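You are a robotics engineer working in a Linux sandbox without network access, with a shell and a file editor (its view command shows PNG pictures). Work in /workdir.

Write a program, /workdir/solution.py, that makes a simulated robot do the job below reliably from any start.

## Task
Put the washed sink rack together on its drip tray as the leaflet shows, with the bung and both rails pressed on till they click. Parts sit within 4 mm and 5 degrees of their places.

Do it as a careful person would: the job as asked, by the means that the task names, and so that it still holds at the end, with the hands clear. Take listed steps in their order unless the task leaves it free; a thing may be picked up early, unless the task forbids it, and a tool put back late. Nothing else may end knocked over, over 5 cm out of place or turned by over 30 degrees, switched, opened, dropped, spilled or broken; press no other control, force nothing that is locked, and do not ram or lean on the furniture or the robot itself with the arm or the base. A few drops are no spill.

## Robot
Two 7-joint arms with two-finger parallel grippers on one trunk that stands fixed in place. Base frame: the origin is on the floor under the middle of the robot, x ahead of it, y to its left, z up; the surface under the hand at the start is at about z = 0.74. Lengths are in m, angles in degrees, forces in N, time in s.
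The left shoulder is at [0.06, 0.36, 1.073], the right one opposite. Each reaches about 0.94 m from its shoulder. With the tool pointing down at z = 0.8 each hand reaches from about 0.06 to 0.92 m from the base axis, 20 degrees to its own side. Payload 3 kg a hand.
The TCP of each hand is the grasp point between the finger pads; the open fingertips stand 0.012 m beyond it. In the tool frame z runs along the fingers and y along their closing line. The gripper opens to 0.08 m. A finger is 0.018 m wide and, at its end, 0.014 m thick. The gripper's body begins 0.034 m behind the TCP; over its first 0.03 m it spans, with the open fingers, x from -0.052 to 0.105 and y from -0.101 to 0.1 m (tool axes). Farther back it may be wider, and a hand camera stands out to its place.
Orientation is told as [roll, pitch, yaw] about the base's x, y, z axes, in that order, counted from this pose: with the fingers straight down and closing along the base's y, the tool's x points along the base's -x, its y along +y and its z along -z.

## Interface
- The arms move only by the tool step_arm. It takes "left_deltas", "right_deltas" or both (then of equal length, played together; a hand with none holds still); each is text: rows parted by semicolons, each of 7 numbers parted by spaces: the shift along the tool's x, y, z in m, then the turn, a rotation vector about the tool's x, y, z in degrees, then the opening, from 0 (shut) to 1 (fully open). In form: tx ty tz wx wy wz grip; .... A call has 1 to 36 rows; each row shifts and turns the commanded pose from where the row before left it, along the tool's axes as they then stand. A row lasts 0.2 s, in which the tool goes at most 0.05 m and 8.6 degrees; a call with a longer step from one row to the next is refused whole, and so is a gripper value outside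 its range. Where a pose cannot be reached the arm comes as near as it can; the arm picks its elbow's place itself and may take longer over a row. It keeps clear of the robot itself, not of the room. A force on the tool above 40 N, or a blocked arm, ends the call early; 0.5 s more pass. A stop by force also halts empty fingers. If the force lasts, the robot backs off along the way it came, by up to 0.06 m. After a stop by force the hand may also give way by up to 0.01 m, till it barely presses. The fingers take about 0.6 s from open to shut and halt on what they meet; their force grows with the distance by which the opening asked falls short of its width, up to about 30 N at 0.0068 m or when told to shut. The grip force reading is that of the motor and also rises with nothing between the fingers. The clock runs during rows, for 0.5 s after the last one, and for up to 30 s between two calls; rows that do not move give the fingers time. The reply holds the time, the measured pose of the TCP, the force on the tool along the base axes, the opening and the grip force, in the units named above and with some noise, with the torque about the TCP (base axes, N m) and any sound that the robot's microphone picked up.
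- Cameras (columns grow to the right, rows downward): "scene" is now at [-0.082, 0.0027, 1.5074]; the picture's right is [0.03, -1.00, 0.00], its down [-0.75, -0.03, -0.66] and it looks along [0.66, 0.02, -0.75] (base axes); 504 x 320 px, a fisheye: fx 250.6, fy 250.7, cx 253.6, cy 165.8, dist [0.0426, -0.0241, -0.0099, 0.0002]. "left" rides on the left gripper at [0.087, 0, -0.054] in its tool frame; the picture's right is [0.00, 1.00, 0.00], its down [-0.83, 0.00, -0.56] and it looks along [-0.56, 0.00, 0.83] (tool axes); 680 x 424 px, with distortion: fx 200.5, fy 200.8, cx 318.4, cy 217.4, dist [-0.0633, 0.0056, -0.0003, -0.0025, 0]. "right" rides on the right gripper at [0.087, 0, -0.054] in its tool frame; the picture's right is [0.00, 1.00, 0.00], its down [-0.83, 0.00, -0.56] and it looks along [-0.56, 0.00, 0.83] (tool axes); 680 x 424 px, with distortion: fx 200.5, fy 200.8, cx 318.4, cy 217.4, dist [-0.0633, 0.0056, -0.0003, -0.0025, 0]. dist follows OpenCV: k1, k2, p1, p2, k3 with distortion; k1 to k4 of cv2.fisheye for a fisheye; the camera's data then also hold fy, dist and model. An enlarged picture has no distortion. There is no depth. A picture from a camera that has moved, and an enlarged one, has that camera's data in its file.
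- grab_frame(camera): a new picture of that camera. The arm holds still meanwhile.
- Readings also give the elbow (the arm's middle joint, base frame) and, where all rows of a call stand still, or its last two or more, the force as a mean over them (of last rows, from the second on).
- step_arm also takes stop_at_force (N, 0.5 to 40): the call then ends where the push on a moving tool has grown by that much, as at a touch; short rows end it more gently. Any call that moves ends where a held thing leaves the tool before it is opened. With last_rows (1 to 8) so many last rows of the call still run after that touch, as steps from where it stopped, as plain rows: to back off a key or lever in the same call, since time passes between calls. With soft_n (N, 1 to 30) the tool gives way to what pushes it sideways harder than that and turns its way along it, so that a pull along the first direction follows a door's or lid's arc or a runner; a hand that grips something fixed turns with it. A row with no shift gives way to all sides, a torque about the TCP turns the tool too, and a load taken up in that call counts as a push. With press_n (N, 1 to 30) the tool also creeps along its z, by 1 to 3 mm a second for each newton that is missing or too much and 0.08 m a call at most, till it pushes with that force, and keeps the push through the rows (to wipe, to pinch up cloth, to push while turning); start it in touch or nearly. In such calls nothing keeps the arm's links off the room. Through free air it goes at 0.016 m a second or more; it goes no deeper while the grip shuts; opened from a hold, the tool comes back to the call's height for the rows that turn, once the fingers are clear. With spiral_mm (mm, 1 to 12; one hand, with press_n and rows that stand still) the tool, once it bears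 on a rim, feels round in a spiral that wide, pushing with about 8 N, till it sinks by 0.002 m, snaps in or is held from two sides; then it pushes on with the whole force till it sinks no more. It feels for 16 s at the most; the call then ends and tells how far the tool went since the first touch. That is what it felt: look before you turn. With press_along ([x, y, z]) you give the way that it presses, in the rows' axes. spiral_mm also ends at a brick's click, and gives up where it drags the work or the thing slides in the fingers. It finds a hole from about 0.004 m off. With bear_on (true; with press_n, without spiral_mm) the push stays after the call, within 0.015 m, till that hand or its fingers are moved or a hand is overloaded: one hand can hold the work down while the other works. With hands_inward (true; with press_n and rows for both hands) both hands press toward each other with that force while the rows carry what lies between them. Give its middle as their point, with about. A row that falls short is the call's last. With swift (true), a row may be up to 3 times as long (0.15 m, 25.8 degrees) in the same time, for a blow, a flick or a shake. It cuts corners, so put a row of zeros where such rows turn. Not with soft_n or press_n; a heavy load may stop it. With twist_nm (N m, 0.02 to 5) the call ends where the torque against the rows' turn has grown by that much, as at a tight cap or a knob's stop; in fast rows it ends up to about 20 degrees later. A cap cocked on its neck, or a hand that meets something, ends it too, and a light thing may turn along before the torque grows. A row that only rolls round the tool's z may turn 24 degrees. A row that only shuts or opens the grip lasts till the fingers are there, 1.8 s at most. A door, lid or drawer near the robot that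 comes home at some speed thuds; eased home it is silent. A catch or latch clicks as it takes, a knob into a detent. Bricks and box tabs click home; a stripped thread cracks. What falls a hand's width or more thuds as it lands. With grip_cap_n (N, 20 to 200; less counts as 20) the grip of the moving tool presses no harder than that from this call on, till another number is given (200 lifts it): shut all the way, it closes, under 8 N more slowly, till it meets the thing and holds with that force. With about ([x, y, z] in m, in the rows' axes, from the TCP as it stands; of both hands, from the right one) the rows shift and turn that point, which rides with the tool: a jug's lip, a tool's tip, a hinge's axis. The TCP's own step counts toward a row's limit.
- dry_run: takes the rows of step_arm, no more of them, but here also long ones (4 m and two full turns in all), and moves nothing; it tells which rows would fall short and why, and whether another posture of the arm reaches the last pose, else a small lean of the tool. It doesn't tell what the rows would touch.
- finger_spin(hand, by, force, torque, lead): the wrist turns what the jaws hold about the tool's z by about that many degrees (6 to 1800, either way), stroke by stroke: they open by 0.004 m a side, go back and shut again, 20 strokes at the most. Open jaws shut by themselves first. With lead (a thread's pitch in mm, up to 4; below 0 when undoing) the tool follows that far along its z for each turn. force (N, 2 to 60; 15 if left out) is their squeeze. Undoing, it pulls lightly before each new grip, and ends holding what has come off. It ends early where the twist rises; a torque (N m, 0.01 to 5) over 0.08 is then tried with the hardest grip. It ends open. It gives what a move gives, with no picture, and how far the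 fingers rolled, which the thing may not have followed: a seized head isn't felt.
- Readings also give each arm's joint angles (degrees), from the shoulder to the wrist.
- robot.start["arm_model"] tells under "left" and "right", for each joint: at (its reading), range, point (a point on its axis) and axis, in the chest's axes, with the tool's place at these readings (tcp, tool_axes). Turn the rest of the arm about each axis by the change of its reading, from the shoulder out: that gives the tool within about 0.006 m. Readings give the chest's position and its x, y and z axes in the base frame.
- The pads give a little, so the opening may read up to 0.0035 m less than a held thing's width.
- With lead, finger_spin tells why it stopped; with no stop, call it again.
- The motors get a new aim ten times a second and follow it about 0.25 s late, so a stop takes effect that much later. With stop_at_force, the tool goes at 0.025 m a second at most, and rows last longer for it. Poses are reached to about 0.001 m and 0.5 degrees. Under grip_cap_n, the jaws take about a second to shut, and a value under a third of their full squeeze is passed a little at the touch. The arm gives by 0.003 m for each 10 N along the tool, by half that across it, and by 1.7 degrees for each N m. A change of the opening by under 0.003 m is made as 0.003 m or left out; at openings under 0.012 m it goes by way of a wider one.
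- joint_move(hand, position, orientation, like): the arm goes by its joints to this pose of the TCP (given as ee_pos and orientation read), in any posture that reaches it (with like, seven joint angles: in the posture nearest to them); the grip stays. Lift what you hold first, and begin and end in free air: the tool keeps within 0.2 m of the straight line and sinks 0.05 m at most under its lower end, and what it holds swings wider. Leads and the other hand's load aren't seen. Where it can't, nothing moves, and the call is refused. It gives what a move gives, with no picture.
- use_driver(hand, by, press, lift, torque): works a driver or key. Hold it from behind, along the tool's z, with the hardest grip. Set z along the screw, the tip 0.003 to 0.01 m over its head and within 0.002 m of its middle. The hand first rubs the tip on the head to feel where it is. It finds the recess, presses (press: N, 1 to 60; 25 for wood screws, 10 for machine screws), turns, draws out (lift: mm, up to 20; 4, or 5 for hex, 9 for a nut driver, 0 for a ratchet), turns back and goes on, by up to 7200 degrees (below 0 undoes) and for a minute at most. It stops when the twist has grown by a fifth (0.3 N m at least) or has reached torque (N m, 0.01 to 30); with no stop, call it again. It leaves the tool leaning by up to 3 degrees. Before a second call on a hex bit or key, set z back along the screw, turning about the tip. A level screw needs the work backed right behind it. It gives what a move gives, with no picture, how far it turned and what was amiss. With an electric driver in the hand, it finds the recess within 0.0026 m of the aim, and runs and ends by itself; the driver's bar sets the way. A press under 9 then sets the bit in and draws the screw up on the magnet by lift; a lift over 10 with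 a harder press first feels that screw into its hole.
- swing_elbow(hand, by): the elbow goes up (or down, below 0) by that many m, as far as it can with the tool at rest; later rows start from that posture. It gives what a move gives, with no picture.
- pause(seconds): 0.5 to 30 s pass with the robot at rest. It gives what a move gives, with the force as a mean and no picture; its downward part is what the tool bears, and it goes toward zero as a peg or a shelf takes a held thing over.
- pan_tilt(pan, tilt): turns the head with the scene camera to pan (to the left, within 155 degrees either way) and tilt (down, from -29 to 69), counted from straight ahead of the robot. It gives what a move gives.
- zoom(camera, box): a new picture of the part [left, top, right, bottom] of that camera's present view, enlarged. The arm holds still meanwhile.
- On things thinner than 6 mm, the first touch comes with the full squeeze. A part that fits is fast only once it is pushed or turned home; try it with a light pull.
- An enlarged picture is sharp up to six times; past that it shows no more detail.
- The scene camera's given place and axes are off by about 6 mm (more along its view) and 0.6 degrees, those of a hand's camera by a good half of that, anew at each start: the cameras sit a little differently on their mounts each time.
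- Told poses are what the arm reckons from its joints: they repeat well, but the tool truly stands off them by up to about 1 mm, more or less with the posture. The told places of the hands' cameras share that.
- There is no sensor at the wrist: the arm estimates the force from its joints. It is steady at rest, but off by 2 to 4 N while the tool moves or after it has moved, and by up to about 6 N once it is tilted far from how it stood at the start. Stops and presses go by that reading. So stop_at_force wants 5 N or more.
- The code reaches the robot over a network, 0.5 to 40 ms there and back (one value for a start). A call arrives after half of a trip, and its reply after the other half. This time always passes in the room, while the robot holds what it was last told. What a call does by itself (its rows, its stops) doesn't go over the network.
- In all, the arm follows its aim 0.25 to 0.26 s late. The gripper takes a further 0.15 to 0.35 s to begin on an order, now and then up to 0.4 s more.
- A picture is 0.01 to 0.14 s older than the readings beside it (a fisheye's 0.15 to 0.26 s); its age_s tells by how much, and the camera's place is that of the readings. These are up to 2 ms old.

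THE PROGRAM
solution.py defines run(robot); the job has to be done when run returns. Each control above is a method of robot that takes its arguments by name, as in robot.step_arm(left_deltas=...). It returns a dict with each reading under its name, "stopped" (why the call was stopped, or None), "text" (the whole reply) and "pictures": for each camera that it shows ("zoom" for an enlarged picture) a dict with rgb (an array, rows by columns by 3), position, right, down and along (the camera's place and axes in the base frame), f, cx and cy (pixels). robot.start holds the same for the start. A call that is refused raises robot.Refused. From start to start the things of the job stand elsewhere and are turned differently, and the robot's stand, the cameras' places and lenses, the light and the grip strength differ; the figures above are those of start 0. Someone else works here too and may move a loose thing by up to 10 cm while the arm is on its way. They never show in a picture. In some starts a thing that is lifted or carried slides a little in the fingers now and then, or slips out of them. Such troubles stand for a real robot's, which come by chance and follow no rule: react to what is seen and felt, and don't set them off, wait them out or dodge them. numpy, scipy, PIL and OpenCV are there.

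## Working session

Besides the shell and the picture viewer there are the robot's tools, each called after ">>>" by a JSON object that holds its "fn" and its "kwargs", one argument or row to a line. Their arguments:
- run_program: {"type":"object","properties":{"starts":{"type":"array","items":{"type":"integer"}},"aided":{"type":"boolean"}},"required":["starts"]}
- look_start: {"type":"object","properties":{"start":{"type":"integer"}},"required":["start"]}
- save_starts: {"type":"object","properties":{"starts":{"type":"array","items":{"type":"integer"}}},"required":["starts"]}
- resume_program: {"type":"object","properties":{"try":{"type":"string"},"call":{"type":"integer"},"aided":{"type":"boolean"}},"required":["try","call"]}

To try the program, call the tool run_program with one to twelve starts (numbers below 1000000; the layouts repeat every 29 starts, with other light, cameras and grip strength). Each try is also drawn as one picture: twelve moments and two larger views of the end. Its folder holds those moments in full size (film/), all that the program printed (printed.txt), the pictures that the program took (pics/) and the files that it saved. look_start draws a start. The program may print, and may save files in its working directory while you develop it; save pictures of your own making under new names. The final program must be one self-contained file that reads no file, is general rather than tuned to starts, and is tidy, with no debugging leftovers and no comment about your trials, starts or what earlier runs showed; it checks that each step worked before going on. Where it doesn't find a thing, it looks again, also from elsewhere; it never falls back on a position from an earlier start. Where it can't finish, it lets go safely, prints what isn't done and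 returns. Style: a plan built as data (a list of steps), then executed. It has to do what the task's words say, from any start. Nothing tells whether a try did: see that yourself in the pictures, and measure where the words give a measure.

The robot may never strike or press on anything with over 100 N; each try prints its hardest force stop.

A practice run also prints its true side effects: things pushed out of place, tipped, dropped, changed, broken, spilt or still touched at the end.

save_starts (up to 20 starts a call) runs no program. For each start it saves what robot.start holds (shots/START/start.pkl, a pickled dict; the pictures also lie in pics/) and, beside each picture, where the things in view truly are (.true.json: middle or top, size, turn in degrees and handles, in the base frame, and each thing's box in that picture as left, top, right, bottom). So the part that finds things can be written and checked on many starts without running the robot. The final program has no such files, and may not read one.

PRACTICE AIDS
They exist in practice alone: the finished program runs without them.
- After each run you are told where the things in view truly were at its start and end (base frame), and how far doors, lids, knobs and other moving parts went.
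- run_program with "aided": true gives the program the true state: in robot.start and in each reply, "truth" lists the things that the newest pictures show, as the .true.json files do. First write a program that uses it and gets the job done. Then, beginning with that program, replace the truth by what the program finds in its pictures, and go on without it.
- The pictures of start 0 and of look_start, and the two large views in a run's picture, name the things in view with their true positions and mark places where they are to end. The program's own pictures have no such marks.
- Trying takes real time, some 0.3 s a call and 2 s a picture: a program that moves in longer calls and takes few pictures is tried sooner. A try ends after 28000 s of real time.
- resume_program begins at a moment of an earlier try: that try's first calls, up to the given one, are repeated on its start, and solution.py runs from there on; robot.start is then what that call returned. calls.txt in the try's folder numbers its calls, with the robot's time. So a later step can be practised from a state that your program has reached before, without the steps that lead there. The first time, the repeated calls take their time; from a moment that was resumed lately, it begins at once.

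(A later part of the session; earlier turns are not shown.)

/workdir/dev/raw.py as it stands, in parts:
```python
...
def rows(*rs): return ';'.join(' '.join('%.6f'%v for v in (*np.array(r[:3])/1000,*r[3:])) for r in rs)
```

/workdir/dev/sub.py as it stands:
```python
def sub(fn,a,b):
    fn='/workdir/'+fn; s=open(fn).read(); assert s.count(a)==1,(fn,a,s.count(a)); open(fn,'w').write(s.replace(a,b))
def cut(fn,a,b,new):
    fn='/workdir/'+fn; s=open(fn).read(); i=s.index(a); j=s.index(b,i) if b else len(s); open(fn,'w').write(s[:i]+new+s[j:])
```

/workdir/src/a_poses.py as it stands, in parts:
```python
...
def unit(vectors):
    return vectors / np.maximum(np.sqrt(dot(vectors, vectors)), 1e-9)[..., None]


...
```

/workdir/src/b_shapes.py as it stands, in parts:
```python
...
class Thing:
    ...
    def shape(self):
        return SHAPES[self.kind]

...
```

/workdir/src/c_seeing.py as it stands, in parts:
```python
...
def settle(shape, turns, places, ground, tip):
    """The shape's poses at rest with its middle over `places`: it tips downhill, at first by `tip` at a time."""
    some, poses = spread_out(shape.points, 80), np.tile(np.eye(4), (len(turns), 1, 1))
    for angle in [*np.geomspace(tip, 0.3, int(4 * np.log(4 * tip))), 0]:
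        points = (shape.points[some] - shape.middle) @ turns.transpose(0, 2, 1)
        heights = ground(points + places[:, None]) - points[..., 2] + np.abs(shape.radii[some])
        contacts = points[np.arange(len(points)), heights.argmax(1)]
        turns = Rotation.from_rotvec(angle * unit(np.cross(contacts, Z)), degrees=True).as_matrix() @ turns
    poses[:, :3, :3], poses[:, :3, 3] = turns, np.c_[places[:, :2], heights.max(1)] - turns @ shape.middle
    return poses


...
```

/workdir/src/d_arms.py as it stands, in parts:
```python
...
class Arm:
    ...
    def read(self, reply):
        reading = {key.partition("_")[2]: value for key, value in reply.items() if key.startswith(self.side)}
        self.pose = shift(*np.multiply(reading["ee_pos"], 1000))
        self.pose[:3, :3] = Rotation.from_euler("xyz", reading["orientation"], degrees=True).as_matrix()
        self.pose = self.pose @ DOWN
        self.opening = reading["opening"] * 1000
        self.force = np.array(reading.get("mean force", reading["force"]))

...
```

```bash
cd /workdir; cat src/f_scene.py
```

```text
# ---------------------------------------------------------------------------- scene

WORKTOP = ((490, 990), (-560, 720))
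BEHIND_WORKTOP = ((880, 1150), (-300, 500))
TALLEST = TABLE + 125

# How far off a thing may be, in three shifts and three turns: on the table, anywhere, and between the pads.
FLAT, FREE, HELD = np.array([[1, 1, 0, 0, 0, 1], [1, 1, 1, 0.5, 0.5, 0.5], [1.5, 0.4, 1.5, 0.8, 1.5, 0.4]])

# A part may slide down this far in the fingers.
SAG = 15

# Target, distance, yaw and lean of each arm's looks over the table.
SURVEY = {
    "right": [((730, 70, TABLE), 290, 25, 10), ((760, 20, TABLE), 270, 85, 12), ((760, -290, TABLE), 300, 75, 0),
              ((740, -240, TABLE), 330, 0, 0), ((760, -220, TABLE), 300, -60, 0), ((700, 50, TABLE), 300, -35, 6)],
    "left": [((760, 130, TABLE), 290, -25, 8), ((700, 140, TABLE), 300, 45, 6), ((760, 450, TABLE), 330, 0, 0),
             ((770, 230, TABLE), 280, -85, 5)]}

# What is to be found on the table, the most striking things first.
STOCK = ("leaflet", "holder", "end", "end", "divider", "bung", "block", "rail", "rail", "rest")

# How each kind rests on the table, and the turns about the vertical at which to look for it.
STANCES = {"rod": shift(z=ROD_RADIUS), "hoop": shift(z=3) @ spin(X, 90), "leaflet": spin(Y, 25)}
TURNS = {"tray": range(0, 360, 2), "leaflet": range(-32, 33, 4), "holder": range(0, 180, 8),
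         "end": range(0, 360, 4), "divider": range(0, 180, 8), "rail": range(0, 180, 4), "bung": [0],
         "block": range(0, 180, 6), "rest": range(0, 180, 3), "rod": range(0, 180, 2), "hoop": range(0, 360, 6)}

# The parts that a support carries at first, and where.
CARRIED = {"block": ("hoop", [shift(0, way * BLOCK_PITCH / 2, 4) for way in (1, -1)]),
           "rest": ("rod", [shift(i * REST_PITCH, 0, 19) @ spin(Z, 90) for i in range(-3, 4)])}


def search(kind, pictures, known, area=WORKTOP):
    """A thing of this kind that is not yet known, or None."""
    spread, count, rounds, least = 3 * FLAT, 4, 4, 0.38
    if kind == "tray":
        spread, count, rounds, least = np.array([4, 4, 3, 0.4, 0.4, 2]), 10, 1, 0.62
    if kind == "leaflet":
        spread, area = np.array([4, 6, 0, 0, 2, 2]), BEHIND_WORKTOP
    stance, ruled_out = shift(z=TABLE) @ STANCES.get(kind, np.eye(4)), list(known)
    for _ in range(rounds):
        offers = []
        for pose in likely_poses(kind, pictures, area, stance, TURNS[kind], count, ruled_out):
            found = fit([Thing(kind, pose)], pictures, spread, known)
            thing = Thing(kind, found.move @ pose)
            offers.append((found.support + colour_share(thing, pictures, known) / 2, found, thing))
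        if not offers:
            break
        score, found, thing = max(offers, key=lambda offer: offer[0])
        note("search", kind, thing.pose[:3, 3], round(heading(thing.pose)), round(score, 2), round(found.support, 2), found.count)  #dev
        if found.support > least and score > 0.75 and found.count > 60:
            return thing
        ruled_out.append(thing)
    return None


def search_near(lost, pictures, known):
    """Where a thing that was pushed has got to, or None."""
    kind, area, offers = lost.kind, [(value - 160, value + 160) for value in lost.middle[:2]], []
    stance = shift(z=TABLE) @ STANCES.get(kind, np.eye(4))
    for pose in [lost.pose, *likely_poses(kind, pictures, area, stance, TURNS[kind], 3, known)]:
        thing = Thing(kind, pose)
        found = fit([thing], pictures, 3 * FLAT, known, shift(*thing.middle))
        thing.pose = found.move @ pose
        share = colour_share(thing, pictures, known)
        note("  offer", kind, untwist(thing.pose), found.support, share, found.count)  #dev
        if found.support > 0.42 and share > 0.5 and found.count > 60:
            offers.append((found.support + share / 2, thing))
    return max(offers, key=lambda offer: offer[0])[1] if offers else None


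def search_fallen(kind, pictures, spot, scatters, known):
    """A part that came to rest round `spot`, whichever way up, or None."""
    shape = SHAPES[kind]
    poses, scores = fallen_poses(shape, pictures, spot, scatters, known)
    fits = [fit([Thing(kind, pose)], pictures, np.array([1, 1, 0.5, 0.5, 0.5, 1]), known,
                shift(*moved(pose, shape.middle))) for pose in poses]
    # Highlights draw more edges on steel than the model has, so its scores run higher and its fits tell little.
    if shape.colour == "steel":
        scores -= 0.25
    else:
        scores += [(found.support - 0.3) * found.count / max(1, *(other.count for other in fits)) / 2 for found in fits]
    pose = fits[scores.argmax()].move @ poses[scores.argmax()]
    note("  fallen", kind, moved(pose, shape.middle), pose[2, :3], np.round(100 * scores), fits[scores.argmax()].support)  #dev
    if kind == "rod":
        pose = pose @ spin(X, np.degrees(np.arctan2(-pose[2, 1], pose[2, 2])))
    if kind == "rail" and pose[2, 2] < 0:
        pose = pose @ spin(X, 180, shape.middle)
    return Thing(kind, pose) if scores.max() > 0.55 else None


def without_rods(group):
    """The outlines of shiny rods are too faint to locate a group by."""
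    return [thing for thing in group if thing.kind != "rod"]


@dataclass
class Load:
    """A part in a hand: how it was gripped, its pose in the tool's frame now and at first, and where it came from."""
    arm: Arm
    part: Thing
    grip: Grip
    hold: np.ndarray
    first_hold: np.ndarray
    origin: np.ndarray

    @property
    def pose(self):
        return self.arm.pose @ self.hold

    def tool_for(self, pose):
        return pose @ inv(self.hold)

    def height_over(self, pose):
        return (self.pose - pose)[2, 3]


class Workplace:
    """The arms, what they know of the table, and how they get about over it."""

    def __init__(self, robot):
        self.arms = {side: Arm(robot, side) for side in ("right", "left")}
        self.things, self.placed = [], {}
        self.dropped, self.confirmed = [], []
        self.active = self.load = None

    def loose(self, *kinds):
        return [thing for thing in self.things if thing.kind in kinds and thing not in self.placed.values()]

    def without(self, *left_out):
        return [thing for thing in self.things if thing not in left_out]

    def with_riders(self, thing):
        """The thing and all that moves with it."""
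        if thing.kind == "tray":
            return list(self.placed.values())
        kind, slots = CARRIED.get(thing.kind, (None, []))
        return [thing] + [part for part in self.loose(kind)
                          if any(norm((thing.pose @ slot - part.pose)[:3, 3]) < 12 for slot in slots)]

    def room_at(self, tool, opening):
        """The room round the hand and its load, even if that sags."""
        if not self.load:
            return room_round(np.r_[HAND_BODY, finger_boxes(opening)], tool, self.things).min()
        others, load = self.without(self.load.part), self.load
        return min(room_round(np.r_[HAND_BODY, finger_boxes(load.grip.width)], tool, others).min(),
                   *(room_round(load.part.shape.boxes, shift(z=-sag) @ tool @ load.hold, others).min()
                     for sag in (0, SAG)))

    def travel(self, arm, target):
        """Up, across and down: an empty hand over everything, a load no higher than needed."""
        lowest = max(arm.aim[2, 3], target[2, 3])
        if not self.load and norm((target - arm.aim)[:2, 3]) > 40:
            lowest = max(lowest, TALLEST + 15)
        for top in lowest + np.arange(0, 250, 8):
            start, end = (shift(z=top - pose[2, 3]) @ pose for pose in (arm.aim, target))
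            if all(self.room_at(tool, arm.grip) > 6 for tool in [start, *arm.line(start, end, 14)]):
                break
        arm.go(start, end, target, pace=25 if self.load else 40)

    def park(self, arm):
        self.travel(arm, tool_pose((480, 470 * arm.sign, 1020), 0))

    def use(self, arm):
        """Gets the other arm out of the way."""
        if self.active is not arm:
            self.park(self.arms["left" if arm.side == "right" else "right"])
            self.active = arm

    def look_from(self, arm, pose, points=None):
        self.use(arm)
        arm.grip = 80.0
        self.travel(arm, pose)
        return arm.look(points)

    def look_all_over(self, arm, nearer=0):
        return [self.look_from(arm, shift(-nearer, nearer * arm.sign / 2) @ arm.view(*view))
                for view in SURVEY[arm.side]]

    def meet_tray(self, arm):
        """Looks over the table until the tray is found and has served to true the arm's camera."""
        for nearer in (0, 40, 80):
            pictures = self.look_all_over(arm, nearer)
            arm.table_colour = table_colour(pictures)
            for picture in pictures:
                arm.mount, arm.zoom = arm.told_mount, 1.0
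                tray = search("tray", [picture], [])
                if tray:
                    tray.pose = shift(z=TABLE - tray.pose[2, 3]) @ upright_at(tray.pose)
                    if any(calibrate(arm, tray, pictures) < 1.5 for _ in range(4)):
                        note("calibrated", arm.side, tray.pose[:3, 3], heading(tray.pose), untwist(inv(arm.told_mount) @ arm.mount), arm.zoom)  #dev
                        return tray, pictures
        raise Trouble("the tray is not to be seen")

    def survey(self):
        pictures = {}
        for side, arm in self.arms.items():
            tray, pictures[side] = self.meet_tray(arm)
        self.things, self.placed = [tray], {"tray": tray}
        missed = [kind for kind in STOCK if not self.add(search(kind, pictures["right"] + pictures["left"], self.things))]
        for kind in missed:
            self.add(self.find(kind, self.things))

    def add(self, thing):
        """Takes note of a thing that was found, and of the parts that it carries."""
        if thing:
            kind, slots = CARRIED.get(thing.kind, (None, []))
            self.things += [thing] + [Thing(kind, thing.pose @ slot) for slot in slots]
        return thing

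    def find(self, kind, known):
        """Looks all over for a thing, from new places; gives it or None."""
        for nearer, arm in itertools.product((30, 70), self.arms.values()):
            thing = search(kind, self.look_all_over(arm, nearer), known)
            if thing:
                return thing
        return None

    def look_round(self, spot, turns, reach=None):
        """Pictures of the spot from several sides: wide ones, or enlarged to show this far round it."""
        arm = self.arms["left" if spot[1] > 60 else "right"]
        shown = spot + reach * np.array([X, -X, Y, -Y]) if reach else None
        return [self.look_from(arm, arm.over(spot, arm.easy_yaw(shift(*spot)) + turn * arm.sign), shown)
                for turn in turns]

    def find_pushed(self, lost, known):
        pictures = self.look_round(lost.middle, (45, -40))
        thing = search_near(lost, pictures, known)
        return thing or search_near(lost, pictures + self.look_round(lost.middle, (95, 5)), known)

    def find_fallen(self, lost, known):
        """Finds the part roughly in wide pictures, then well in enlarged ones."""
        pictures = self.look_round(lost.middle, (95, 45, -40))
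        thing = search_fallen(lost.kind, pictures, lost.middle, np.geomspace(25, 110, 14), known)
        show(pictures[-1], known + [thing] * bool(thing))  #dev
        if thing:
            pictures = self.look_round(thing.middle, (-50, 20, 90), thing.shape.radius + 25)
            thing = search_fallen(lost.kind, pictures, thing.middle, (3, 5, 8, 12), known)
            show(pictures[-1], known + [thing] * bool(thing))  #dev
        return thing

    def find_again(self, lost):
        """Looks for a thing that is not where it was thought to be: round that place, then all over."""
        note("LOST", lost.kind, lost.pose[:3, 3])  #dev
        group = self.with_riders(lost)
        known = self.without(*group)
        thing = None if lost in self.dropped else self.find_pushed(lost, known)
        if not thing and GRIPS[lost.kind]:
            thing = self.find_fallen(lost, known)
        thing = thing or self.find(lost.kind, known)
        if not thing:
            self.things.remove(lost)
            return
        if norm(thing.middle - lost.middle) < 5:
            self.confirmed.append(lost)
        self.move(group, thing.pose @ inv(lost.pose))

    @staticmethod
    def move(group, move):
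        for thing in group:
            thing.pose = move @ thing.pose

    def nothing_moved(self, picture):
        """Checks the things in a wide picture, and finds again those that are gone."""
        gone = []
        for thing in [self.placed["tray"], *self.loose(*STOCK[1:])]:
            shown = picture.inside(picture.pixels(thing.corners)).mean()
            if shown >= 0.25 and thing not in self.confirmed:
                group = self.with_riders(thing)
                found = fit(without_rods(group), [picture], np.array([2, 2, 0.4, 0, 0, 0.8]), self.things)
                note("  sees", thing.kind, shown, untwist(inv(thing.pose) @ found.move @ thing.pose)[[0, 1, 5]], found.support, found.count, colour_share(thing, [picture], self.things))  #dev
                if found.count > 50 and found.support < 0.34:
                    gone.append(thing)
                elif found.count > 150 and found.support > 0.5 and shown == 1:
                    self.move(group, shift(z=-found.move[2, 3]) @ found.move)
        show(picture, self.things)  #dev
        for thing in gone:
            self.find_again(thing)
        return not gone

    def follow_rack(self, picture, spot):
        """The tray lies loose, so the rack may have slid a little."""
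        rack = list(self.placed.values())
        self.move(rack, shift(z=TABLE - rack[0].pose[2, 3]))
        found = best_fit(without_rods(rack), [picture], near_and_far(1, 1, 0.4, 0, 0, 0.25), self.things,
                         shift(*spot), margin=0.01)
        note("rack", moved(found.move, spot) - spot, heading(found.move), (found.move @ rack[0].pose)[:2, 3], found.support, found.count)  #dev
        if found.support > 0.45 and found.count > 60:
            self.move(rack, found.move)
```

```bash
cd /workdir; cat src/g_job.py
```

```text
# ------------------------------------------------------------------------------ job

@dataclass
class Step:
    """Put a part of this kind at `place` on the thing named `base`.

    The part goes in by `depth`, and a light push brings it within `slack` of its place.
    """
    name: str
    kind: str
    base: str
    place: np.ndarray
    depth: float
    slack: float = 3.0
    clicks: bool = False


PLAN = [
    Step("bung", "bung", "tray", shift(*DRAIN, 7), 8.7, slack=10, clicks=True),
    Step("right end", "end", "tray", shift(*RIGHT_POCKET, TRAY_FLOOR), 11.6),
    Step("left end", "end", "tray", shift(*LEFT_POCKET, TRAY_FLOOR) @ HALF_TURN, 11.6),
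    *[Step(f"rod {i + 1}", "rod", "left end", shift((i - 3) * NOTCH_PITCH, 115, 44) @ spin(Z, 90), 11)
      for i in range(7)],
    Step("left rail", "rail", "left end", shift(z=END_HEIGHT), 10, slack=4, clicks=True),
    Step("right rail", "rail", "right end", shift(z=END_HEIGHT), 10, slack=4, clicks=True),
    Step("left hoop", "hoop", "left rail", shift(), RAIL_HEIGHT),
    Step("right hoop", "hoop", "right rail", shift(), RAIL_HEIGHT),
    Step("holder", "holder", "tray", shift(*HOLDER_POCKET, TRAY_FLOOR), 11.6),
    Step("divider", "divider", "holder", shift(z=3.3), 86.5),
]

# A hoop changes hands in the right rail, which both arms reach.
HOOP_RELAY = Step("hoop relay", "hoop", "right rail", shift(), RAIL_HEIGHT)

# The turns of a part that leave it looking the same.
ALIKE = {"bung": [spin(Z, turn) for turn in range(0, 360, 10)], "end": [np.eye(4)],
         "rod": [spin(Z, turn) @ spin(X, roll) for turn in (0, 180) for roll in range(-72, 73, 8)],
         **dict.fromkeys(("rail", "hoop", "holder", "divider"), [np.eye(4), HALF_TURN])}

# How far beside its seat a part is held while both are looked at, so that it doesn't hide the seat.
ASIDE = {"end": 30, "rail": 30, "hoop": 12}

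MOVABLE = ("holder", "divider", "end", "bung", "rail")
AWKWARD, HOPELESS = 5.5, 25.0
TRIES = 5


@dataclass
class Choice:
    """A way to take a part to a seat, and what speaks against it."""
    cost: float
    grip: Grip
    seat: np.ndarray
    arm: Arm
    part: Thing


class Job(Workplace):
    """Takes the parts and puts them in."""

    begun = None

    def seats(self, step):
        return [self.placed[step.base].pose @ step.place @ turn for turn in ALIKE[step.kind]]

    def choose(self, parts, seats, things=None):
        best = Choice(HOPELESS, None, None, None, parts[0])
        for part in parts:
            for arm in sorted(self.arms.values(), key=lambda arm: norm(arm.shoulder - part.middle)):
                cost, grip, seat = best_grip(arm, part, seats, things or self.things, best.cost)
                best = Choice(cost, grip, seat, arm, part) if grip else best
        return best

    def candidates(self, step):
        """The loose parts that the step may use; once it has had one in hand, it keeps to that."""
        parts = self.loose(step.kind) or [self.add(self.find(step.kind, self.things))]
        if not parts[0]:
            raise Trouble(f"no {step.kind} is to be seen")
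        if self.begun in parts:
            return [self.begun]
        return [min(parts, key=lambda rod: rod.middle[0])] if step.kind == "rod" else parts

    # ---- taking and setting down

    def take(self, choice):
        """Lifts the chosen part; gives False if the choice has to be made anew."""
        arm, part, grip = choice.arm, choice.part, choice.grip
        note("take", part.kind, arm.side, round(choice.cost, 1), grip.coming[:3, 3], arm.posture(part.pose @ grip.coming)[3:], arm.posture(choice.seat @ grip.holding)[3:])  #dev
        if not self.nothing_moved(self.look_from(arm, arm.over(part.middle, arm.posture(part.pose @ grip.coming)[3]))):
            return False
        arm.grip = min(grip.width + 2 * grip.play + 20, 80)
        self.travel(arm, shift(z=50) @ part.pose @ grip.coming)
        if not self.nothing_moved(arm.look()):
            return False
        picture = arm.look(part.extent)
        found = locate(part, picture, near_and_far(1.5, 1.5, 0.5, 0, 0, 1), self.things)
        note("before take", untwist(inv(part.pose) @ found.move @ part.pose), found.support, found.count)  #dev
        pose = found.move @ part.pose
        show(picture, self.without(part) + [Thing(part.kind, pose)])  #dev
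        if found.support < 0.42:
            self.find_again(part)
            return False
        part.pose = shift(z=part.pose[2, 3] - pose[2, 3]) @ pose
        target, arm.grip = part.pose @ grip.coming, grip.width + 2 * grip.play
        arm.go(target @ shift(z=-25))
        if arm.feel(target, 12, 5) and norm((arm.pose - target)[:3, 3]) > 3:
            raise Trouble(f"the hand met something on its way to the {part.kind}")
        arm.set_grip(0)
        note("gripped", arm.opening, untwist(inv(target) @ arm.pose), arm.force)  #dev
        hold = twist(untwist(inv(arm.pose) @ target) * (1, 0, 1, 0, 1, 0)) @ inv(grip.holding)
        self.load, self.confirmed = Load(arm, part, grip, hold, hold, part.pose), []
        self.check_grip()
        arm.go(shift(z=20) @ arm.aim, pace=6)
        self.check_grip()
        for block in self.loose("block"):
            if part in self.with_riders(block):
                self.check_left_behind(block)
        return True

    def check_left_behind(self, block):
        """A hoop that jams in its block lifts the block too."""
        load = self.load
        load.part.pose = load.pose
        picture = load.arm.look(block.corners)
        flat, free = (fit([block], [picture], np.array(spread), self.things)
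                      for spread in ((1, 1, 0.4, 0, 0, 0.8), (3, 3, 6, 5, 2, 2)))
        rise = (moved(free.move, block.corners) - block.corners)[:, 2].max()
        note("block", flat.support, free.support, rise)  #dev
        if free.support > flat.support + 0.2 and rise > 4:
            raise Trouble("the hoop jams in its block")

    def check_grip(self):
        if not self.holding():
            raise Trouble(f"the {self.load.part.kind} is not in the fingers")

    def holding(self):
        return max(self.load.grip.width - 3.5, 1.2) < self.load.arm.opening < self.load.grip.width + 2.5

    def let_go(self):
        load, self.load = self.load, None
        load.part.pose = load.pose
        load.arm.follow([shift(z=max((load.arm.pose - load.arm.aim)[2, 3], 0)) @ load.arm.aim] * 2)
        load.arm.set_grip(load.grip.width + 4.5)
        load.arm.go(load.arm.aim @ shift(z=-25), pace=8)

    def sight_load(self, seat):
        """Locates the part in the fingers, in a picture that also shows the seat."""
        load = self.load
        self.check_grip()
        load.part.pose = load.pose
        surroundings = seat[:3, 3] + 40 * np.array([X, -X, Y, -Y])
        picture = load.arm.look(np.r_[load.part.extent, moved(seat, load.part.shape.corners), surroundings])
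        as_gripped = load.arm.pose @ load.first_hold @ inv(load.pose)
        sagged = shift(*SAG / 2 * picture.tool[:3, 2]) @ as_gripped
        # A rod's outline tells little about its distance from the camera.
        spread, margin = (HELD * (1, 1, 0.3, 1, 0.3, 1), 0.2) if load.part.kind == "rod" else (HELD, 0.04)
        tries = [(np.eye(4), spread), (as_gripped, spread), (sagged, HELD * (3, 1, 2.5, 3, 3, 1))]
        found = locate(load.part, picture, tries, self.things, picture.tool, margin)
        note("in hand", untwist(inv(picture.tool) @ found.move @ picture.tool), found.support, found.count)  #dev
        if found.support < 0.42:
            show(picture, self.things)  #dev
            raise Trouble(f"the {load.part.kind} does not lie in the fingers as it should")
        load.part.pose = found.move @ load.part.pose
        load.hold = inv(picture.tool) @ load.part.pose
        return picture

    def set_down(self, pose, look=True):
        """Stands the load on the table or wherever else `pose` is."""
        load = self.load
        self.travel(load.arm, shift(z=SAG + 15) @ load.tool_for(pose))
        if look:
            show(self.sight_load(pose), self.things)  #dev
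            self.sight_load(pose)  #final
        load.arm.go(shift(z=SAG + 12) @ load.tool_for(pose), pace=8)
        load.arm.trim(0.5)
        self.sink(pose, 2, 2.5)
        self.let_go()
        load.part.pose = pose

    def sink(self, pose, slack, pace):
        """Lowers the load toward the pose with a light push; tells whether it came within `slack` of it."""
        load = self.load
        for force in (8, 11):
            load.arm.feel(shift(z=-2) @ load.tool_for(pose), force, pace)
            note("down", (load.pose - pose)[:3, 3], load.arm.force)  #dev
            self.check_grip()
            if load.height_over(pose) < slack:
                return True
        return False

    def free_places(self, part):
        """The nearest places on the table that leave the hand room all round."""
        axes = [np.arange(low + 70, high - 69, 30) for low, high in WORKTOP]
        spots = np.stack(np.meshgrid(*axes), -1).reshape(-1, 2)
        taken = np.concatenate([thing.cloud[::3, :2] for thing in self.things])
        radius = norm(part.shape.high[:2])
        spots = [spot for spot in spots if norm(taken - spot, axis=1).min() > radius + 75]
        spots.sort(key=lambda spot: norm(spot - part.pose[:2, 3]))
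        return [shift(*spot - part.pose[:2, 3]) @ part.pose for spot in spots[:12:2]]

    def make_room(self, parts, seats, cost):
        """Sets aside the neighbour that is most in the way of a grip; tells whether there was one."""
        near = [thing for thing in self.loose(*MOVABLE) if thing not in parts
                and any(norm(part.cloud - thing.middle, axis=1).min() < 130 for part in parts)]
        near.sort(key=lambda thing: -thing.shape.high[2])
        costs = {thing: self.choose(parts, seats, self.without(thing)).cost for thing in near}
        for thing in sorted(near, key=costs.get):
            if costs[thing] < cost - 2 or cost == HOPELESS:
                choice = self.choose([thing], self.free_places(thing))
                note("make room", thing.kind, cost, costs[thing], choice.cost)  #dev
                if choice.cost < cost:
                    if self.take(choice):
                        self.set_down(choice.seat)
                    return True
        return False

    def fetch(self, step):
        """Takes a part for the step, making room and changing hands if need be; gives its seat."""
        for _ in range(2 * TRIES):
            parts, seats = self.candidates(step), self.seats(step)
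            choice, relay = self.choose(parts, seats), False
            if choice.cost > AWKWARD:
                unhindered = self.without(*self.loose(*MOVABLE))
                stages = self.stages(step.kind)
                relay = self.choose(parts, stages, unhindered).cost + 2 < self.choose(parts, seats, unhindered).cost
                relay &= all(norm(part.middle - stage[:3, 3]) > 60 for part in parts for stage in stages)
                if relay:
                    seats, choice = stages, self.choose(parts, stages)
            if choice.cost > AWKWARD and self.make_room(parts, seats, choice.cost):
                continue
            if choice.cost == HOPELESS:
                self.find_again(choice.part)
                raise Trouble(f"no hand can get at the {step.kind}")
            if self.take(choice):
                self.begun = choice.part
                if not relay:
                    return choice.seat
                if step.kind == "hoop":
                    self.put_in(HOOP_RELAY, choice.seat)
                else:
                    self.set_down(choice.seat)
        raise Trouble(f"the {step.kind} does not stay where it is seen")

    def stages(self, kind):
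        """Places that both arms reach, where a part can change hands."""
        if kind == "hoop":
            return self.seats(HOOP_RELAY) if "right hoop" not in self.placed else []
        floor = [self.placed["tray"].pose @ shift(0, y, TRAY_FLOOR) @ STANCES.get(kind, np.eye(4)) for y in (-35, -20)]
        return [place @ turn for place in floor for turn in (np.eye(4), HALF_TURN)] if "rod 1" not in self.placed else []

    # ---- putting in

    def line_up(self, step, place, side):
        """Holds the load near its seat, on that side if there is room, and locates both; gives the seat."""
        load, base = self.load, self.placed[step.base]
        seat = base.pose @ place
        hovers = [shift(0, way * ASIDE.get(step.kind, 0), step.depth + SAG + 6) @ load.tool_for(seat)
                  for way in (side, -side, 0)]
        self.travel(load.arm, max(hovers, key=lambda tool: min(
            load.arm.reach_to_spare(tool), self.room_at(tool, load.grip.width), 4)))
        picture = self.sight_load(seat)
        self.follow_rack(picture, seat[:3, 3])
        bases = [thing for thing in self.placed.values() if thing.kind == base.kind]
        found = fit(bases, [picture], np.array([0.5, 0.5, 0.4, 0, 0, 0.15]), self.things, upright_at(seat))
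        note("base", moved(found.move, seat[:3, 3]) - seat[:3, 3], heading(found.move), found.support, found.count)  #dev
        show(picture, self.things)  #dev
        return (found.move if found.support > 0.45 else np.eye(4)) @ base.pose @ place

    def lower(self, step, seat):
        """Lowers the load into its seat, feeling round if it sticks; tells whether it went in."""
        load, arm = self.load, self.load.arm
        arm.go(shift(z=step.depth + SAG + 6) @ load.tool_for(seat), pace=8)
        if not arm.feel(shift(z=step.depth + 3) @ load.tool_for(seat), 10, 4):
            arm.trim(0.45)
        if self.sink(seat, step.slack, 1.5 if step.depth < 20 else 3):
            return True
        sag = load.height_over(seat) - step.depth
        if sag > 2:
            note("SAGGED", sag)  #dev
            load.hold = shift(z=min(sag / max(-arm.pose[2, 2], 0.5), SAG)) @ load.hold
            return False
        show(self.sight_load(seat), self.things)  #dev
        self.sight_load(seat)  #final
        if load.height_over(seat) > step.slack:
            note("SPIRAL")  #dev
            arm.feel_round()
            arm.feel(shift(z=min(-load.height_over(seat) - 2, 0)) @ arm.aim, 8, 2)
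            note("down", (load.pose - seat)[:3, 3], load.arm.force)  #dev
            self.check_grip()
        return load.height_over(seat) < step.slack

    @staticmethod
    def press(arm, force):
        arm.follow([shift(z=-i) @ arm.aim for i in range(1, 30)], stop_at_force=force)

    def press_with_fingertips(self, arm, part, force):
        top = moved(part.pose, part.shape.high[2] * Z)
        self.travel(arm, tool_pose(top + 30 * Z, arm.posture(arm.aim)[3]))
        arm.set_grip(0)
        arm.feel(shift(z=-30) @ arm.aim, 8, 3)
        self.press(arm, force)
        arm.go(shift(z=30) @ arm.aim, pace=8)
        arm.set_grip(40)

    def put_in(self, step, seat):
        """Puts the load in, clicks it home if it has a catch, lets go and sees that it sits."""
        load, base = self.load, self.placed[step.base]
        arm, place, clicks = load.arm, inv(base.pose) @ seat, load.arm.clicks
        for attempt in range(TRIES):
            seat = self.line_up(step, place, -arm.sign * (-1) ** attempt)
            if self.lower(step, seat):
                if step.clicks and arm.clicks == clicks:
                    if attempt and step.slack > step.depth:
                        arm.feel_round()
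                    self.press(arm, 28)
                    note("pressed", (load.pose - seat)[:3, 3], arm.clicks - clicks)  #dev
                if not step.clicks or arm.clicks > clicks or attempt > 0:
                    break
            note("RETRY")  #dev
            arm.go(shift(z=max(step.depth + 12 - load.height_over(seat), 5)) @ arm.aim, pace=6)
        else:
            raise Trouble(f"the {step.name} does not go in")
        self.let_go()
        for force in (28, 35):
            if step.clicks and arm.clicks == clicks:
                note("FINGERTIPS")  #dev
                self.press_with_fingertips(arm, load.part, force)
        seated = self.sits(arm, load.part, base, place)
        if step.clicks and arm.clicks > clicks:
            load.part.pose = base.pose @ place
        elif step.clicks or not seated:
            self.dropped.append(load.part)
            raise Trouble(f"the {step.name} does not {'click' if seated else 'sit in its place'}")

    def sits(self, arm, part, base, place):
        """Looks whether the part is in its place; if not, notes where it is."""
        part.pose = base.pose @ place
        picture = arm.look(np.r_[part.corners, part.middle + 40 * np.array([X, -X, Y, -Y])])
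        self.follow_rack(picture, part.middle)
        part.pose = base.pose @ place
        found = fit([part], [picture], 0.7 * FREE, self.things, shift(*part.middle))
        if found.support < 0.55:
            found = best_fit([part], [picture], near_and_far(*1.5 * FREE), self.things, shift(*part.middle))
        off = untwist(shift(*-part.middle) @ found.move @ shift(*part.middle))
        note("after", off, found.support, found.count)  #dev
        show(picture, self.things)  #dev
        if found.support < 0.42 or norm(off[:3]) > 3.5 or norm(off[3:]) > 4.5:
            part.pose = found.move @ part.pose
            return False
        return True

    # ---- steps

    def free_hand(self):
        """After a mishap: puts back what is held, or looks for what was lost."""
        arm, load = self.active, self.load
        if load and self.holding():
            load.hold = load.first_hold
            self.set_down(load.origin, look=False)
            return
        self.load = None
        if load:
            arm.set_grip(load.grip.width + 4)
        arm.go(arm.aim @ shift(z=-30), pace=8)
        if load:
            load.part.pose = shift(z=load.origin[2, 3] - load.pose[2, 3]) @ load.pose
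            self.dropped.append(load.part)
            self.begun = load.part
            self.find_again(load.part)

    def do(self, step):
        for attempt in range(TRIES):
            try:
                if attempt:
                    self.free_hand()
                seat = self.fetch(step)
                part = self.load.part
                self.put_in(step, seat)
                self.placed[step.name] = part
                return
            except Trouble as trouble:
                print(f"{step.name}: {trouble}")
        raise Trouble(f"the {step.name} failed {TRIES} times")

    def withdraw(self):
        """Leaves both hands empty and clear of the work."""
        if self.load:
            self.free_hand()
        for arm in self.arms.values():
            self.park(arm)


def run(robot):
    job = Job(robot)
    try:
        job.survey()
        for step in PLAN:
            job.do(step)
    except (Trouble, robot.Refused) as trouble:
        print(f"Stopping: {trouble}")
    try:
        job.withdraw()
    except (Trouble, robot.Refused) as trouble:
        print(f"The hands are not clear: {trouble}")
    undone = [step.name for step in PLAN if step.name not in job.placed]
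    print("Not done: " + ", ".join(undone) if undone else "The rack is together.")
```

```bash
cd /workdir; cat dev/build.py dev/t_fall.py dev/drops.py dev/x_dropdata.py dev/hooks.py dev/off.py
```

```text
import sys,glob,base64,zlib,re
# usage: build.py final | build.py LAST [state.pkl] [extra.py]
def source(dev):
    out=[]
    for l in ''.join(open(f).read() for f in sorted(glob.glob('/workdir/src/*.py'))).split('\n'):
        if l.endswith('#dev') and not dev or l.endswith('#final') and dev: continue
        out.append(re.sub(r'  #(dev|final)$','',l))
    return '\n'.join(out)
if __name__=='__main__':
    a=sys.argv[1:]; parts=[source(a[0]!='final')]
    if a[0]!='final':
        st=[x for x in a if x.endswith('.pkl')]
        parts+=[open('/workdir/dev/hooks.py').read(),'LAST = %d\nSTATE = %r\n'%(int(a[0]),base64.b64encode(zlib.compress(open(st[0],'rb').read())).decode() if st else '')]
        parts+=[open(x).read() for x in a if x.endswith('.py')]
    open('/workdir/solution.py','w').write(''.join(parts))
exec(open('/workdir/dev/drops.py').read())
K={'rack end':'end','rack rod':'rod','plate hoop':'hoop','chopstick holder':'holder','cross divider':'divider','drain bung':'bung','clamp rail':'rail'}
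def true_new(tr,known,kind):
    c={tuple(t['centre']):t for T in tr for t in (T or []) if K.get(t['name'])==kind}
    return [t for k,t in c.items() if all(norm(u.middle-np.array(k)*1000)>4 for u in known if u.kind==kind)]
def note(*a): L.append(a)
def report(th,T):
    if not th or not T: return 'none %s'%L[-1][4]
    t=min(T,key=lambda t:norm(np.array(t['centre'])*1000-th.middle))
    return '%d err %s tilt %d/%s'%(L[-1][4].max(),(th.middle-np.array(t['centre'])*1000).round(1),np.degrees(np.arccos(th.pose[2,0 if th.kind=='rod' else 2])),t['tilt'])
L=[]
for fn in [f for f in ALL if not sys.argv[1:] or any(re.search(a,f) for a in sys.argv[1:])]:
    lost,known,P,tr=load_drop(fn); t0=time.time(); T=true_new(tr,known,lost.kind)
    th=search_fallen(lost.kind,P[:3],lost.middle,np.geomspace(25,110,14),known); r=report(th,T)+' %.0fs'%(time.time()-t0)
    if '029' in fn and th:
        th=search_fallen(lost.kind,load_drop(fn,'close')[2],th.middle,(3,5,8,12),known); r+=' | '+report(th,T)
    print(fn[-22:-4],lost.kind,r,flush=True)
    if th: pickle.dump((th.kind,th.pose,[(t.kind,t.pose) for t in known]),open('/tmp/fallen_%s_%s.pkl'%(fn.split('/')[-2],fn[-6:-4]),'wb'))
exec(open('/workdir/dev/off.py').read())
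def load_drop(fn,key='pics'):
    d=pickle.load(open(fn,'rb')); run=fn.split('/')[-2]
    return Thing(*d['lost']),[Thing(*t) for t in d['known']],[load_pic(run,n) for n in d.get(key,d['pics'])],d['truth']
ALL=sorted(glob.glob('/workdir/runs/02[89]_*/drop_*.pkl'))
def crop(p,c,r=150,things=(),out=300):
    px=p.pixels(np.array(c)); s=p.focus/norm(p.camera[:3,3]-c)*r; k=out/2/s
    M=np.array([[k,0,out/2-k*px[0]],[0,k,out/2-k*px[1]]])
    a=cv2.warpAffine(np.clip(p.rgb[:,:,::-1],0,255).astype(np.uint8),M,(out,out),flags=cv2.INTER_AREA)
    for t,others in things:
        P,_,_=model_edges(t,p,others)
        for u,v in p.pixels(P)*k+M[:,2]: cv2.circle(a,(int(u*8),int(v*8)),4,(0,255,0),-1,cv2.LINE_AA,3)
    return cv2.rotate(a,cv2.ROTATE_180)

# ---- drops on purpose, for pictures of how parts land
import random, json
_armed = []
_glide = Arm.glide
def _drop_glide(arm, poses):
    job = _job[0]
    if _armed and job.load and norm((poses[-1] - arm.aim)[:2, 3]) > 40:
        k = max(2, int(_armed.pop() * len(poses)))
        arm.follow(poses[:k]); arm.grip = job.load.grip.width + 6
        arm.follow((poses[k:k + 1] or poses[-1:]) * 4)
        raise Trouble('let fall')
    _glide(arm, poses)
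Arm.glide = _drop_glide
_job = []; _last = {}
class _Spy2(_Spy):
    def __getattr__(s, n):
        f = _Spy.__getattr__(s, n)
        def g(**k):
            r = f(**k); _last['truth'] = r.get('truth'); return r
        return g
def run(robot):
    key = int(abs(robot.start['left_ee_pos'][0]) * 1e4); rnd = random.Random(key)
    robot = _Spy2(robot); job = Job(robot); _job.append(job); job.survey()
    drops = DROPSETS[min(DROPSETS, key=lambda k: abs(k - key))]
    for i, step in enumerate(PLAN):
        if step.base not in job.placed or step.name in ('left rail', 'left hoop', 'holder', 'divider') or (step.kind == 'rod' and step.name not in drops): continue
        note('==', step.name)
        try:
            if step.name not in drops:
                job.do(step); continue
            _armed.append(rnd.uniform(0.2, 0.9))
            try: job.put_in(step, job.fetch(step))
            except Trouble as t: note('trouble', t)
            arm, load = job.active, job.load; job.load = None; _armed.clear()
            arm.go(arm.aim @ shift(z=-30), pace=8)
            lost = load.part; lost.pose = shift(z=load.origin[2, 3] - load.pose[2, 3]) @ load.pose
            job.things.remove(lost); arm = job.arms['left' if lost.middle[1] > 60 else 'right']; ns = []; tr = []
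            rad = norm(lost.shape.high - lost.shape.low) / 2; zs = []; cs = []
            K = {'rack end':'end','rack rod':'rod','plate hoop':'hoop','chopstick holder':'holder','cross divider':'divider','drain bung':'bung','clamp rail':'rail'}
            for turn in (45, -40, 95):
                job.look_from(arm, arm.over(lost.middle, arm.easy_yaw(lost.pose) + turn * arm.sign)); ns.append(_calls[0]); tr.append(_last['truth'])
                spot = np.r_[lost.middle[:2], TABLE + 15]
                arm.look(spot + (rad + 75) * np.array([spin(Z, a)[:3, 0] for a in range(0, 360, 30)])); zs.append(_calls[0])
                new = [np.array(t['centre']) * 1000 for T in tr for t in T if K.get(t['name']) == lost.kind and all(norm(u.middle - np.array(t['centre']) * 1000) > 5 for u in job.things if u.kind == lost.kind)]
                if new: spot = min(new, key=lambda c: norm(c - spot))
                arm.look(spot + (rad + 20) * np.array([spin(Z, a)[:3, 0] for a in range(0, 360, 30)])); cs.append(_calls[0])
            pickle.dump(dict(lost=(lost.kind, lost.pose), known=[(t.kind, t.pose) for t in job.things], pics=ns, zooms=zs, close=cs, truth=tr), open('drop_%02d.pkl' % i, 'wb'))
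        except Exception:
            print(traceback.format_exc()[-300:]); break

DROPSETS = {0: {'bung', 'rod 3', 'right hoop'}}


# ======================= development hooks =======================
import pickle, base64, time, zlib, builtins, traceback
np.set_printoptions(precision=1, suppress=True, linewidth=200)
_calls = [0]; _shown = [0]
def note(*a):
    with open('notes.txt', 'a') as o: builtins.print(_calls[0], *[round(float(x), 2) if isinstance(x, (float, np.floating)) else x for x in a], file=o)
def print(*a):
    note('!!', *a); builtins.print(_calls[0], *a, flush=True)
def show(pic, things, tag=''):
    im = np.clip(pic.rgb, 0, 255).astype(np.uint8)[:, :, ::-1].copy()
    for t in things:
        P, _, _ = model_edges(t, pic, things)
        for u, v in pic.pixels(P): cv2.circle(im, (int(u * 8), int(v * 8)), 5, (0, 255, 0), -1, cv2.LINE_AA, 3)
    cv2.imwrite('o_%03d%s.jpg' % (_calls[0], tag), cv2.rotate(im, cv2.ROTATE_180))
    pickle.dump([(t.kind, t.pose) for t in things], open('t_%03d%s.pkl' % (_calls[0], tag), 'wb'))
_look = Arm.look
def _spy_look(a, *x, **k):
    pic = _look(a, *x, **k)
    pickle.dump(dict(pose=a.pose, opening=a.opening, mount=a.mount, told_mount=a.told_mount, zoom=a.zoom, table_colour=a.table_colour, side=a.side), open('p_%03d.pkl' % _calls[0], 'wb'))
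    return pic
Arm.look = _spy_look
class _Spy:
    def __init__(s, r): s._r = r; s.start = r.start; s.Refused = r.Refused
    def __getattr__(s, n):
        f = getattr(s._r, n)
        def g(**k):
            _calls[0] += 1
            r = f(**k)
            with open('replies.txt', 'a') as o: o.write('%d %s %s\n   %s\n' % (_calls[0], n, {a: (b if len(str(b)) < 60 else '%d rows' % len(str(b).split(';'))) for a, b in k.items()}, r['text'].replace('\n', ' ')))
            for h in re.findall('heard:.*', r['text']): note('  ', h)
            if r.get('stopped') and 'stop_at_force' not in k: note('STOPPED', r['stopped'][:200])
            return r
        return g
def _dump(job, i):
    st = dict(i=i, calls=_calls[0], things=[(t.kind, t.pose) for t in job.things], placed={n: job.things.index(t) for n, t in job.placed.items()},
              active=job.active and job.active.side, arms={s: {k: v for k, v in vars(a).items() if k not in ('robot', 'lens')} for s, a in job.arms.items()},
              lens={s: {k: v for k, v in a.lens.items() if k != 'rgb'} for s, a in job.arms.items()},
              extra=dict(dropped=[], confirmed=[]))
    pickle.dump(st, open('state_%02d_call%d.pkl' % (i, _calls[0]), 'wb'))
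def _load(robot, st):
    job = Job.__new__(Job); job.robot = robot; job.arms = {}; job.load = None
    for s, d in st['arms'].items():
        a = Arm.__new__(Arm); vars(a).update(d); a.robot = robot; a.lens = st['lens'][s]; job.arms[s] = a
    job.things = [Thing(k, p) for k, p in st['things']]; job.placed = {n: job.things[i] for n, i in st['placed'].items()}
    job.active = job.arms.get(st['active']); vars(job).update(st['extra']); _calls[0] = st['calls']
    return job
def run(robot):
    robot = _Spy(robot); t0 = time.time()
    try:
        if STATE:
            st = pickle.loads(zlib.decompress(base64.b64decode(STATE))); job = _load(robot, st); first = st['i']
        else:
            job = Job(robot); job.survey(); first = 0
        for i in range(first, LAST):
            _dump(job, i); note('==', PLAN[i].name); job.do(PLAN[i])
        _dump(job, LAST)
        if LAST == len(PLAN): job.withdraw()
    except Exception:
        print(traceback.format_exc()[-700:])
    print('real', round(time.time() - t0), 'placed', len(job.placed) - 1)
import sys,glob,json,time,pickle
sys.path.insert(0,"/workdir/dev"); from build import source; exec(source(True))
np.set_printoptions(precision=2,suppress=True,linewidth=170)
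def truth(s):
    T={}
    for c in ('scene','right','left'):
        for t in json.load(open(f'/workdir/shots/{s}/pics/000_{c}.true.json'))['things']: T[(t['name'],tuple(t['centre']))]=t
    K={'rack end':'end','rack rod':'rod','plate hoop':'hoop','chopstick holder':'holder','cross divider':'divider','drain bung':'bung','clamp rail':'rail'}
    return [Thing(K[t['name']],shift(t['centre'][0]*1000,t['centre'][1]*1000,{'rack rod':759,'plate hoop':744}.get(t['name'],740))@spin(Z,t['yaw']+90*(-1 if t['name']=='rack rod' else 1))) for t in T.values()]
def survey_data(run):
    s=int(run.split('start')[1])
    class R: start=pickle.load(open(f'/workdir/shots/{s}/start.pkl','rb'))
    arms={h:Arm(R,h) for h in('left','right')}; pics={h:[] for h in arms}
    for (h,p0,p1),fn in zip(pickle.load(open(f'/workdir/runs/{run}/log.pkl','rb')),sorted(glob.glob(f'/workdir/runs/{run}/pics/*zoom.png'))):
        j=json.load(open(fn[:-4]+'.json')); j['rgb']=cv2.imread(fn)[:,:,::-1]; arms[h].pose=p0; pics[h].append(Picture(j,arms[h]))
    return s,arms,pics
def overlay(pic,things,scale=1):
    im=np.clip(pic.rgb,0,255).astype(np.uint8)[:,:,::-1].copy()
    if scale!=1: im=cv2.resize(im,None,fx=scale,fy=scale,interpolation=cv2.INTER_CUBIC)
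    for t in things:
        P,_,_=model_edges(t,pic,things)
        for u,v in (pic.pixels(P)+.5)*scale-.5: cv2.circle(im,(int(u*8),int(v*8)),5,(0,255,0),-1,cv2.LINE_AA,3)
    return cv2.rotate(im,cv2.ROTATE_180)
def sheet(fn,ims,cols):
    H,W=ims[0].shape[:2]; M=np.zeros((-(-len(ims)//cols)*H,cols*W,3),np.uint8)
    for k,i in enumerate(ims): M[k//cols*H:k//cols*H+i.shape[0],k%cols*W:k%cols*W+i.shape[1]]=i[:H,:W]
    cv2.imwrite(fn,M)
def note(*a): print(*a)
def show(*a): pass
_calls=[0]
class _A: pass
def pic_name(run,n):
    ps=sorted(int(f[-7:-4]) for f in glob.glob(f'/workdir/runs/{run}/p_*.pkl')); zs=sorted(glob.glob(f'/workdir/runs/{run}/pics/*_zoom.png'))
    return zs[-len(ps):][ps.index(n)][:-4]
def load_pic(run,n,arm=None):
    d=pickle.load(open(f'/workdir/runs/{run}/p_{n:03d}.pkl','rb')); fn=pic_name(run,n)
    if arm is None: arm=_A(); vars(arm).update(d)
    else: arm.pose,arm.opening=d['pose'],d['opening']
    j=json.load(open(fn+'.json')); j['rgb']=cv2.imread(fn+'.png')[:,:,::-1]; return Picture(j,arm)
def load_things(run,n,tag=''): return [Thing(k,p) for k,p in pickle.load(open(f'/workdir/runs/{run}/t_{n:03d}{tag}.pkl','rb'))]
def survey_of(run):
    if run.startswith('012'): return survey_data(run)
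    s=int(run.split('start')[1]); ns=sorted(int(f[-7:-4]) for f in glob.glob(f'/workdir/runs/{run}/p_*.pkl'))[:10]
    arms={}; pics={'right':[],'left':[]}
    for n in ns:
        d=pickle.load(open(f'/workdir/runs/{run}/p_{n:03d}.pkl','rb')); h=d['side']
        if h not in arms: arms[h]=_A(); vars(arms[h]).update(d); arms[h].mount=d['told_mount']; arms[h].zoom=1.0
        pics[h].append(load_pic(run,n,arms[h]))
    return s,arms,pics
```

```bash
cd /workdir; cat > /tmp/e.py <<'E'
exec(open('/workdir/dev/sub.py').read())
sub('src/c_seeing.py','''        points = (shape.points[some] - shape.middle) @ turns.transpose(0, 2, 1)
        heights = ground(points + places[:, None]) - points[..., 2] + np.abs(shape.radii[some])
''','''        points, along = (rows[some] @ turns.transpose(0, 2, 1) for rows in (shape.points - shape.middle, shape.tangents))
        points -= unit(Z - along * along[..., 2:]) * np.abs(shape.radii[some, None])
        heights = ground(points + places[:, None]) - points[..., 2]
''')
E
python3 /tmp/e.py; nproc; rm -f /tmp/fallen_*; ls runs/02[89]_*/drop_*.pkl | wc -l; time (for r in 028_start0 028_start1/ 028_start10 028_start4 028_start7 028_start8 029_start11 029_start14 029_start16 029_start18 029_start3 029_start9; do echo $r; done | xargs -P 4 -I{} sh -c 'OMP_NUM_THREADS=1 python3 dev/t_fall.py {}' | sort -k2,2 )
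```

```text
2
41
028_start0/drop_00 bung 58 err [-0.1 -0.3  3.3] tilt 50/41 20s
028_start1/drop_00 bung 100 err [-0.6 -0.4  0.6] tilt 179/180 23s
028_start7/drop_00 bung 84 err [ 0.8  0.1 -0.7] tilt 4/90 23s
029_start3/drop_00 bung 106 err [-0.5 -0.8  0.3] tilt 3/0 20s | 117 err [ 1.  -0.3  0.7] tilt 5/0
029_start9/drop_00 bung 115 err [0.7 0.3 0.4] tilt 3/0 20s | 118 err [1.  0.5 1.2] tilt 5/0
28_start10/drop_00 bung 88 err [ 0.7 -0.1  0. ] tilt 89/90 25s
29_start11/drop_00 bung 94 err [-0.8  0.7  0.1] tilt 89/90 20s | 106 err [-0.9  0.9  0.8] tilt 89/90
29_start14/drop_00 bung 110 err [ 0.8 -1.6  0.3] tilt 4/0 30s | 128 err [ 1.4 -0.6  0.3] tilt 4/0
29_start16/drop_00 bung 90 err [ 0.  -0.3 -0.1] tilt 3/0 20s | 105 err [ 0.3 -0.8  0.6] tilt 6/0
29_start18/drop_00 bung 112 err [-0.3 -0.2  0.7] tilt 179/180 18s | 110 err [-0.2  0.   1.3] tilt 179/180
28_start10/drop_15 divider 79 err [ 0.6 -0.2  0.4] tilt 88/92 17s
028_start8/drop_01 end 100 err [ 0.3  0.4 -0.4] tilt 89/90 24s
028_start8/drop_02 end 90 err [ 0.5  1.  -0.3] tilt 0/0 22s
28_start10/drop_02 end 116 err [ 0.1 -0.2  0.2] tilt 0/0 17s
028_start1/drop_14 holder 86 err [-0.  -0.5 -0.2] tilt 0/0 25s
028_start8/drop_00 holder 91 err [ 0.8 -0.4 -0.3] tilt 0/0 24s
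028_start8/drop_14 holder none [55. 47. 51. 46. 44. 45.] 25s
028_start4/drop_12 hoop 57 err [ 1.8  3.1 -0.5] tilt 117/116 23s
028_start4/drop_13 hoop 66 err [ 3.  -0.2  0.3] tilt 85/79 24s
028_start7/drop_12 hoop 69 err [ 3.2 -0.   0.7] tilt 90/90 15s
028_start7/drop_13 hoop 69 err [ 3.  -0.   1.3] tilt 92/90 16s
029_start3/drop_13 hoop 70 err [-2.6 -0.3 -2.1] tilt 90/93 11s | 69 err [-0.9 -0.8 -1.7] tilt 90/93
029_start9/drop_13 hoop 61 err [-132.5   60.5  -20.7] tilt 90/180 8s | none [21. 20. 20. 19. 19. 19.]
29_start11/drop_13 hoop 71 err [ 2.8 -1.1 -0.2] tilt 80/79 25s | 81 err [-0.5 -0.9  0.1] tilt 79/79
29_start14/drop_13 hoop 77 err [-1.9 -3.1 -0.1] tilt 90/90 20s | 85 err [-0.8 -1.3  0.6] tilt 89/90
29_start16/drop_13 hoop none [51. 51. 50. 49. 49. 48.] 19s
29_start18/drop_13 hoop 68 err [0.8 0.9 0.4] tilt 90/90 17s | 67 err [-2.9  2.8  2.3] tilt 85/90
028_start1/drop_10 rail 120 err [-0.4 -0.1  0.1] tilt 0/0 24s
028_start1/drop_11 rail 98 err [ 0.4 -0.9  0.4] tilt 89/90 26s
28_start10/drop_11 rail 97 err [ 0.1 -1.1  0.6] tilt 7/173 21s
028_start0/drop_03 rod 69 err [3.2 0.  1.5] tilt 74/106 22s
028_start0/drop_05 rod 80 err [ 2.6 -0.2  0.6] tilt 90/90 23s
028_start1/drop_04 rod 81 err [-0.2 -0.2  0.2] tilt 90/90 20s
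028_start1/drop_06 rod 71 err [ 2.8 -0.7  0.8] tilt 89/90 22s
028_start1/drop_08 rod 67 err [3.5 0.3 1.7] tilt 71/109 20s
029_start3/drop_05 rod 80 err [2.7 0.4 0.6] tilt 89/90 21s | 81 err [ 2.8 -0.9  0.5] tilt 90/90
029_start9/drop_05 rod 73 err [ 2.4 -2.   0. ] tilt 97/82 9s | 75 err [ 2.5 -0.3 -0.1] tilt 98/82
29_start11/drop_05 rod 74 err [ 3.7  1.9 -0.4] tilt 75/105 17s | 75 err [2.8 0.5 0.9] tilt 75/105
29_start14/drop_05 rod 70 err [ 3.5 -0.3  1.6] tilt 74/106 24s | 70 err [ 3.4 -0.3  1.6] tilt 74/106
29_start16/drop_05 rod 74 err [2.7 0.1 0.5] tilt 89/90 18s | 75 err [2.7 0.5 0.7] tilt 90/90
29_start18/drop_05 rod 79 err [-0.6  0.1  0.1] tilt 88/92 18s | 80 err [-0.6  0.   0.3] tilt 88/92
real	4m47.359s
user	9m2.806s
sys	0m11.522s
```

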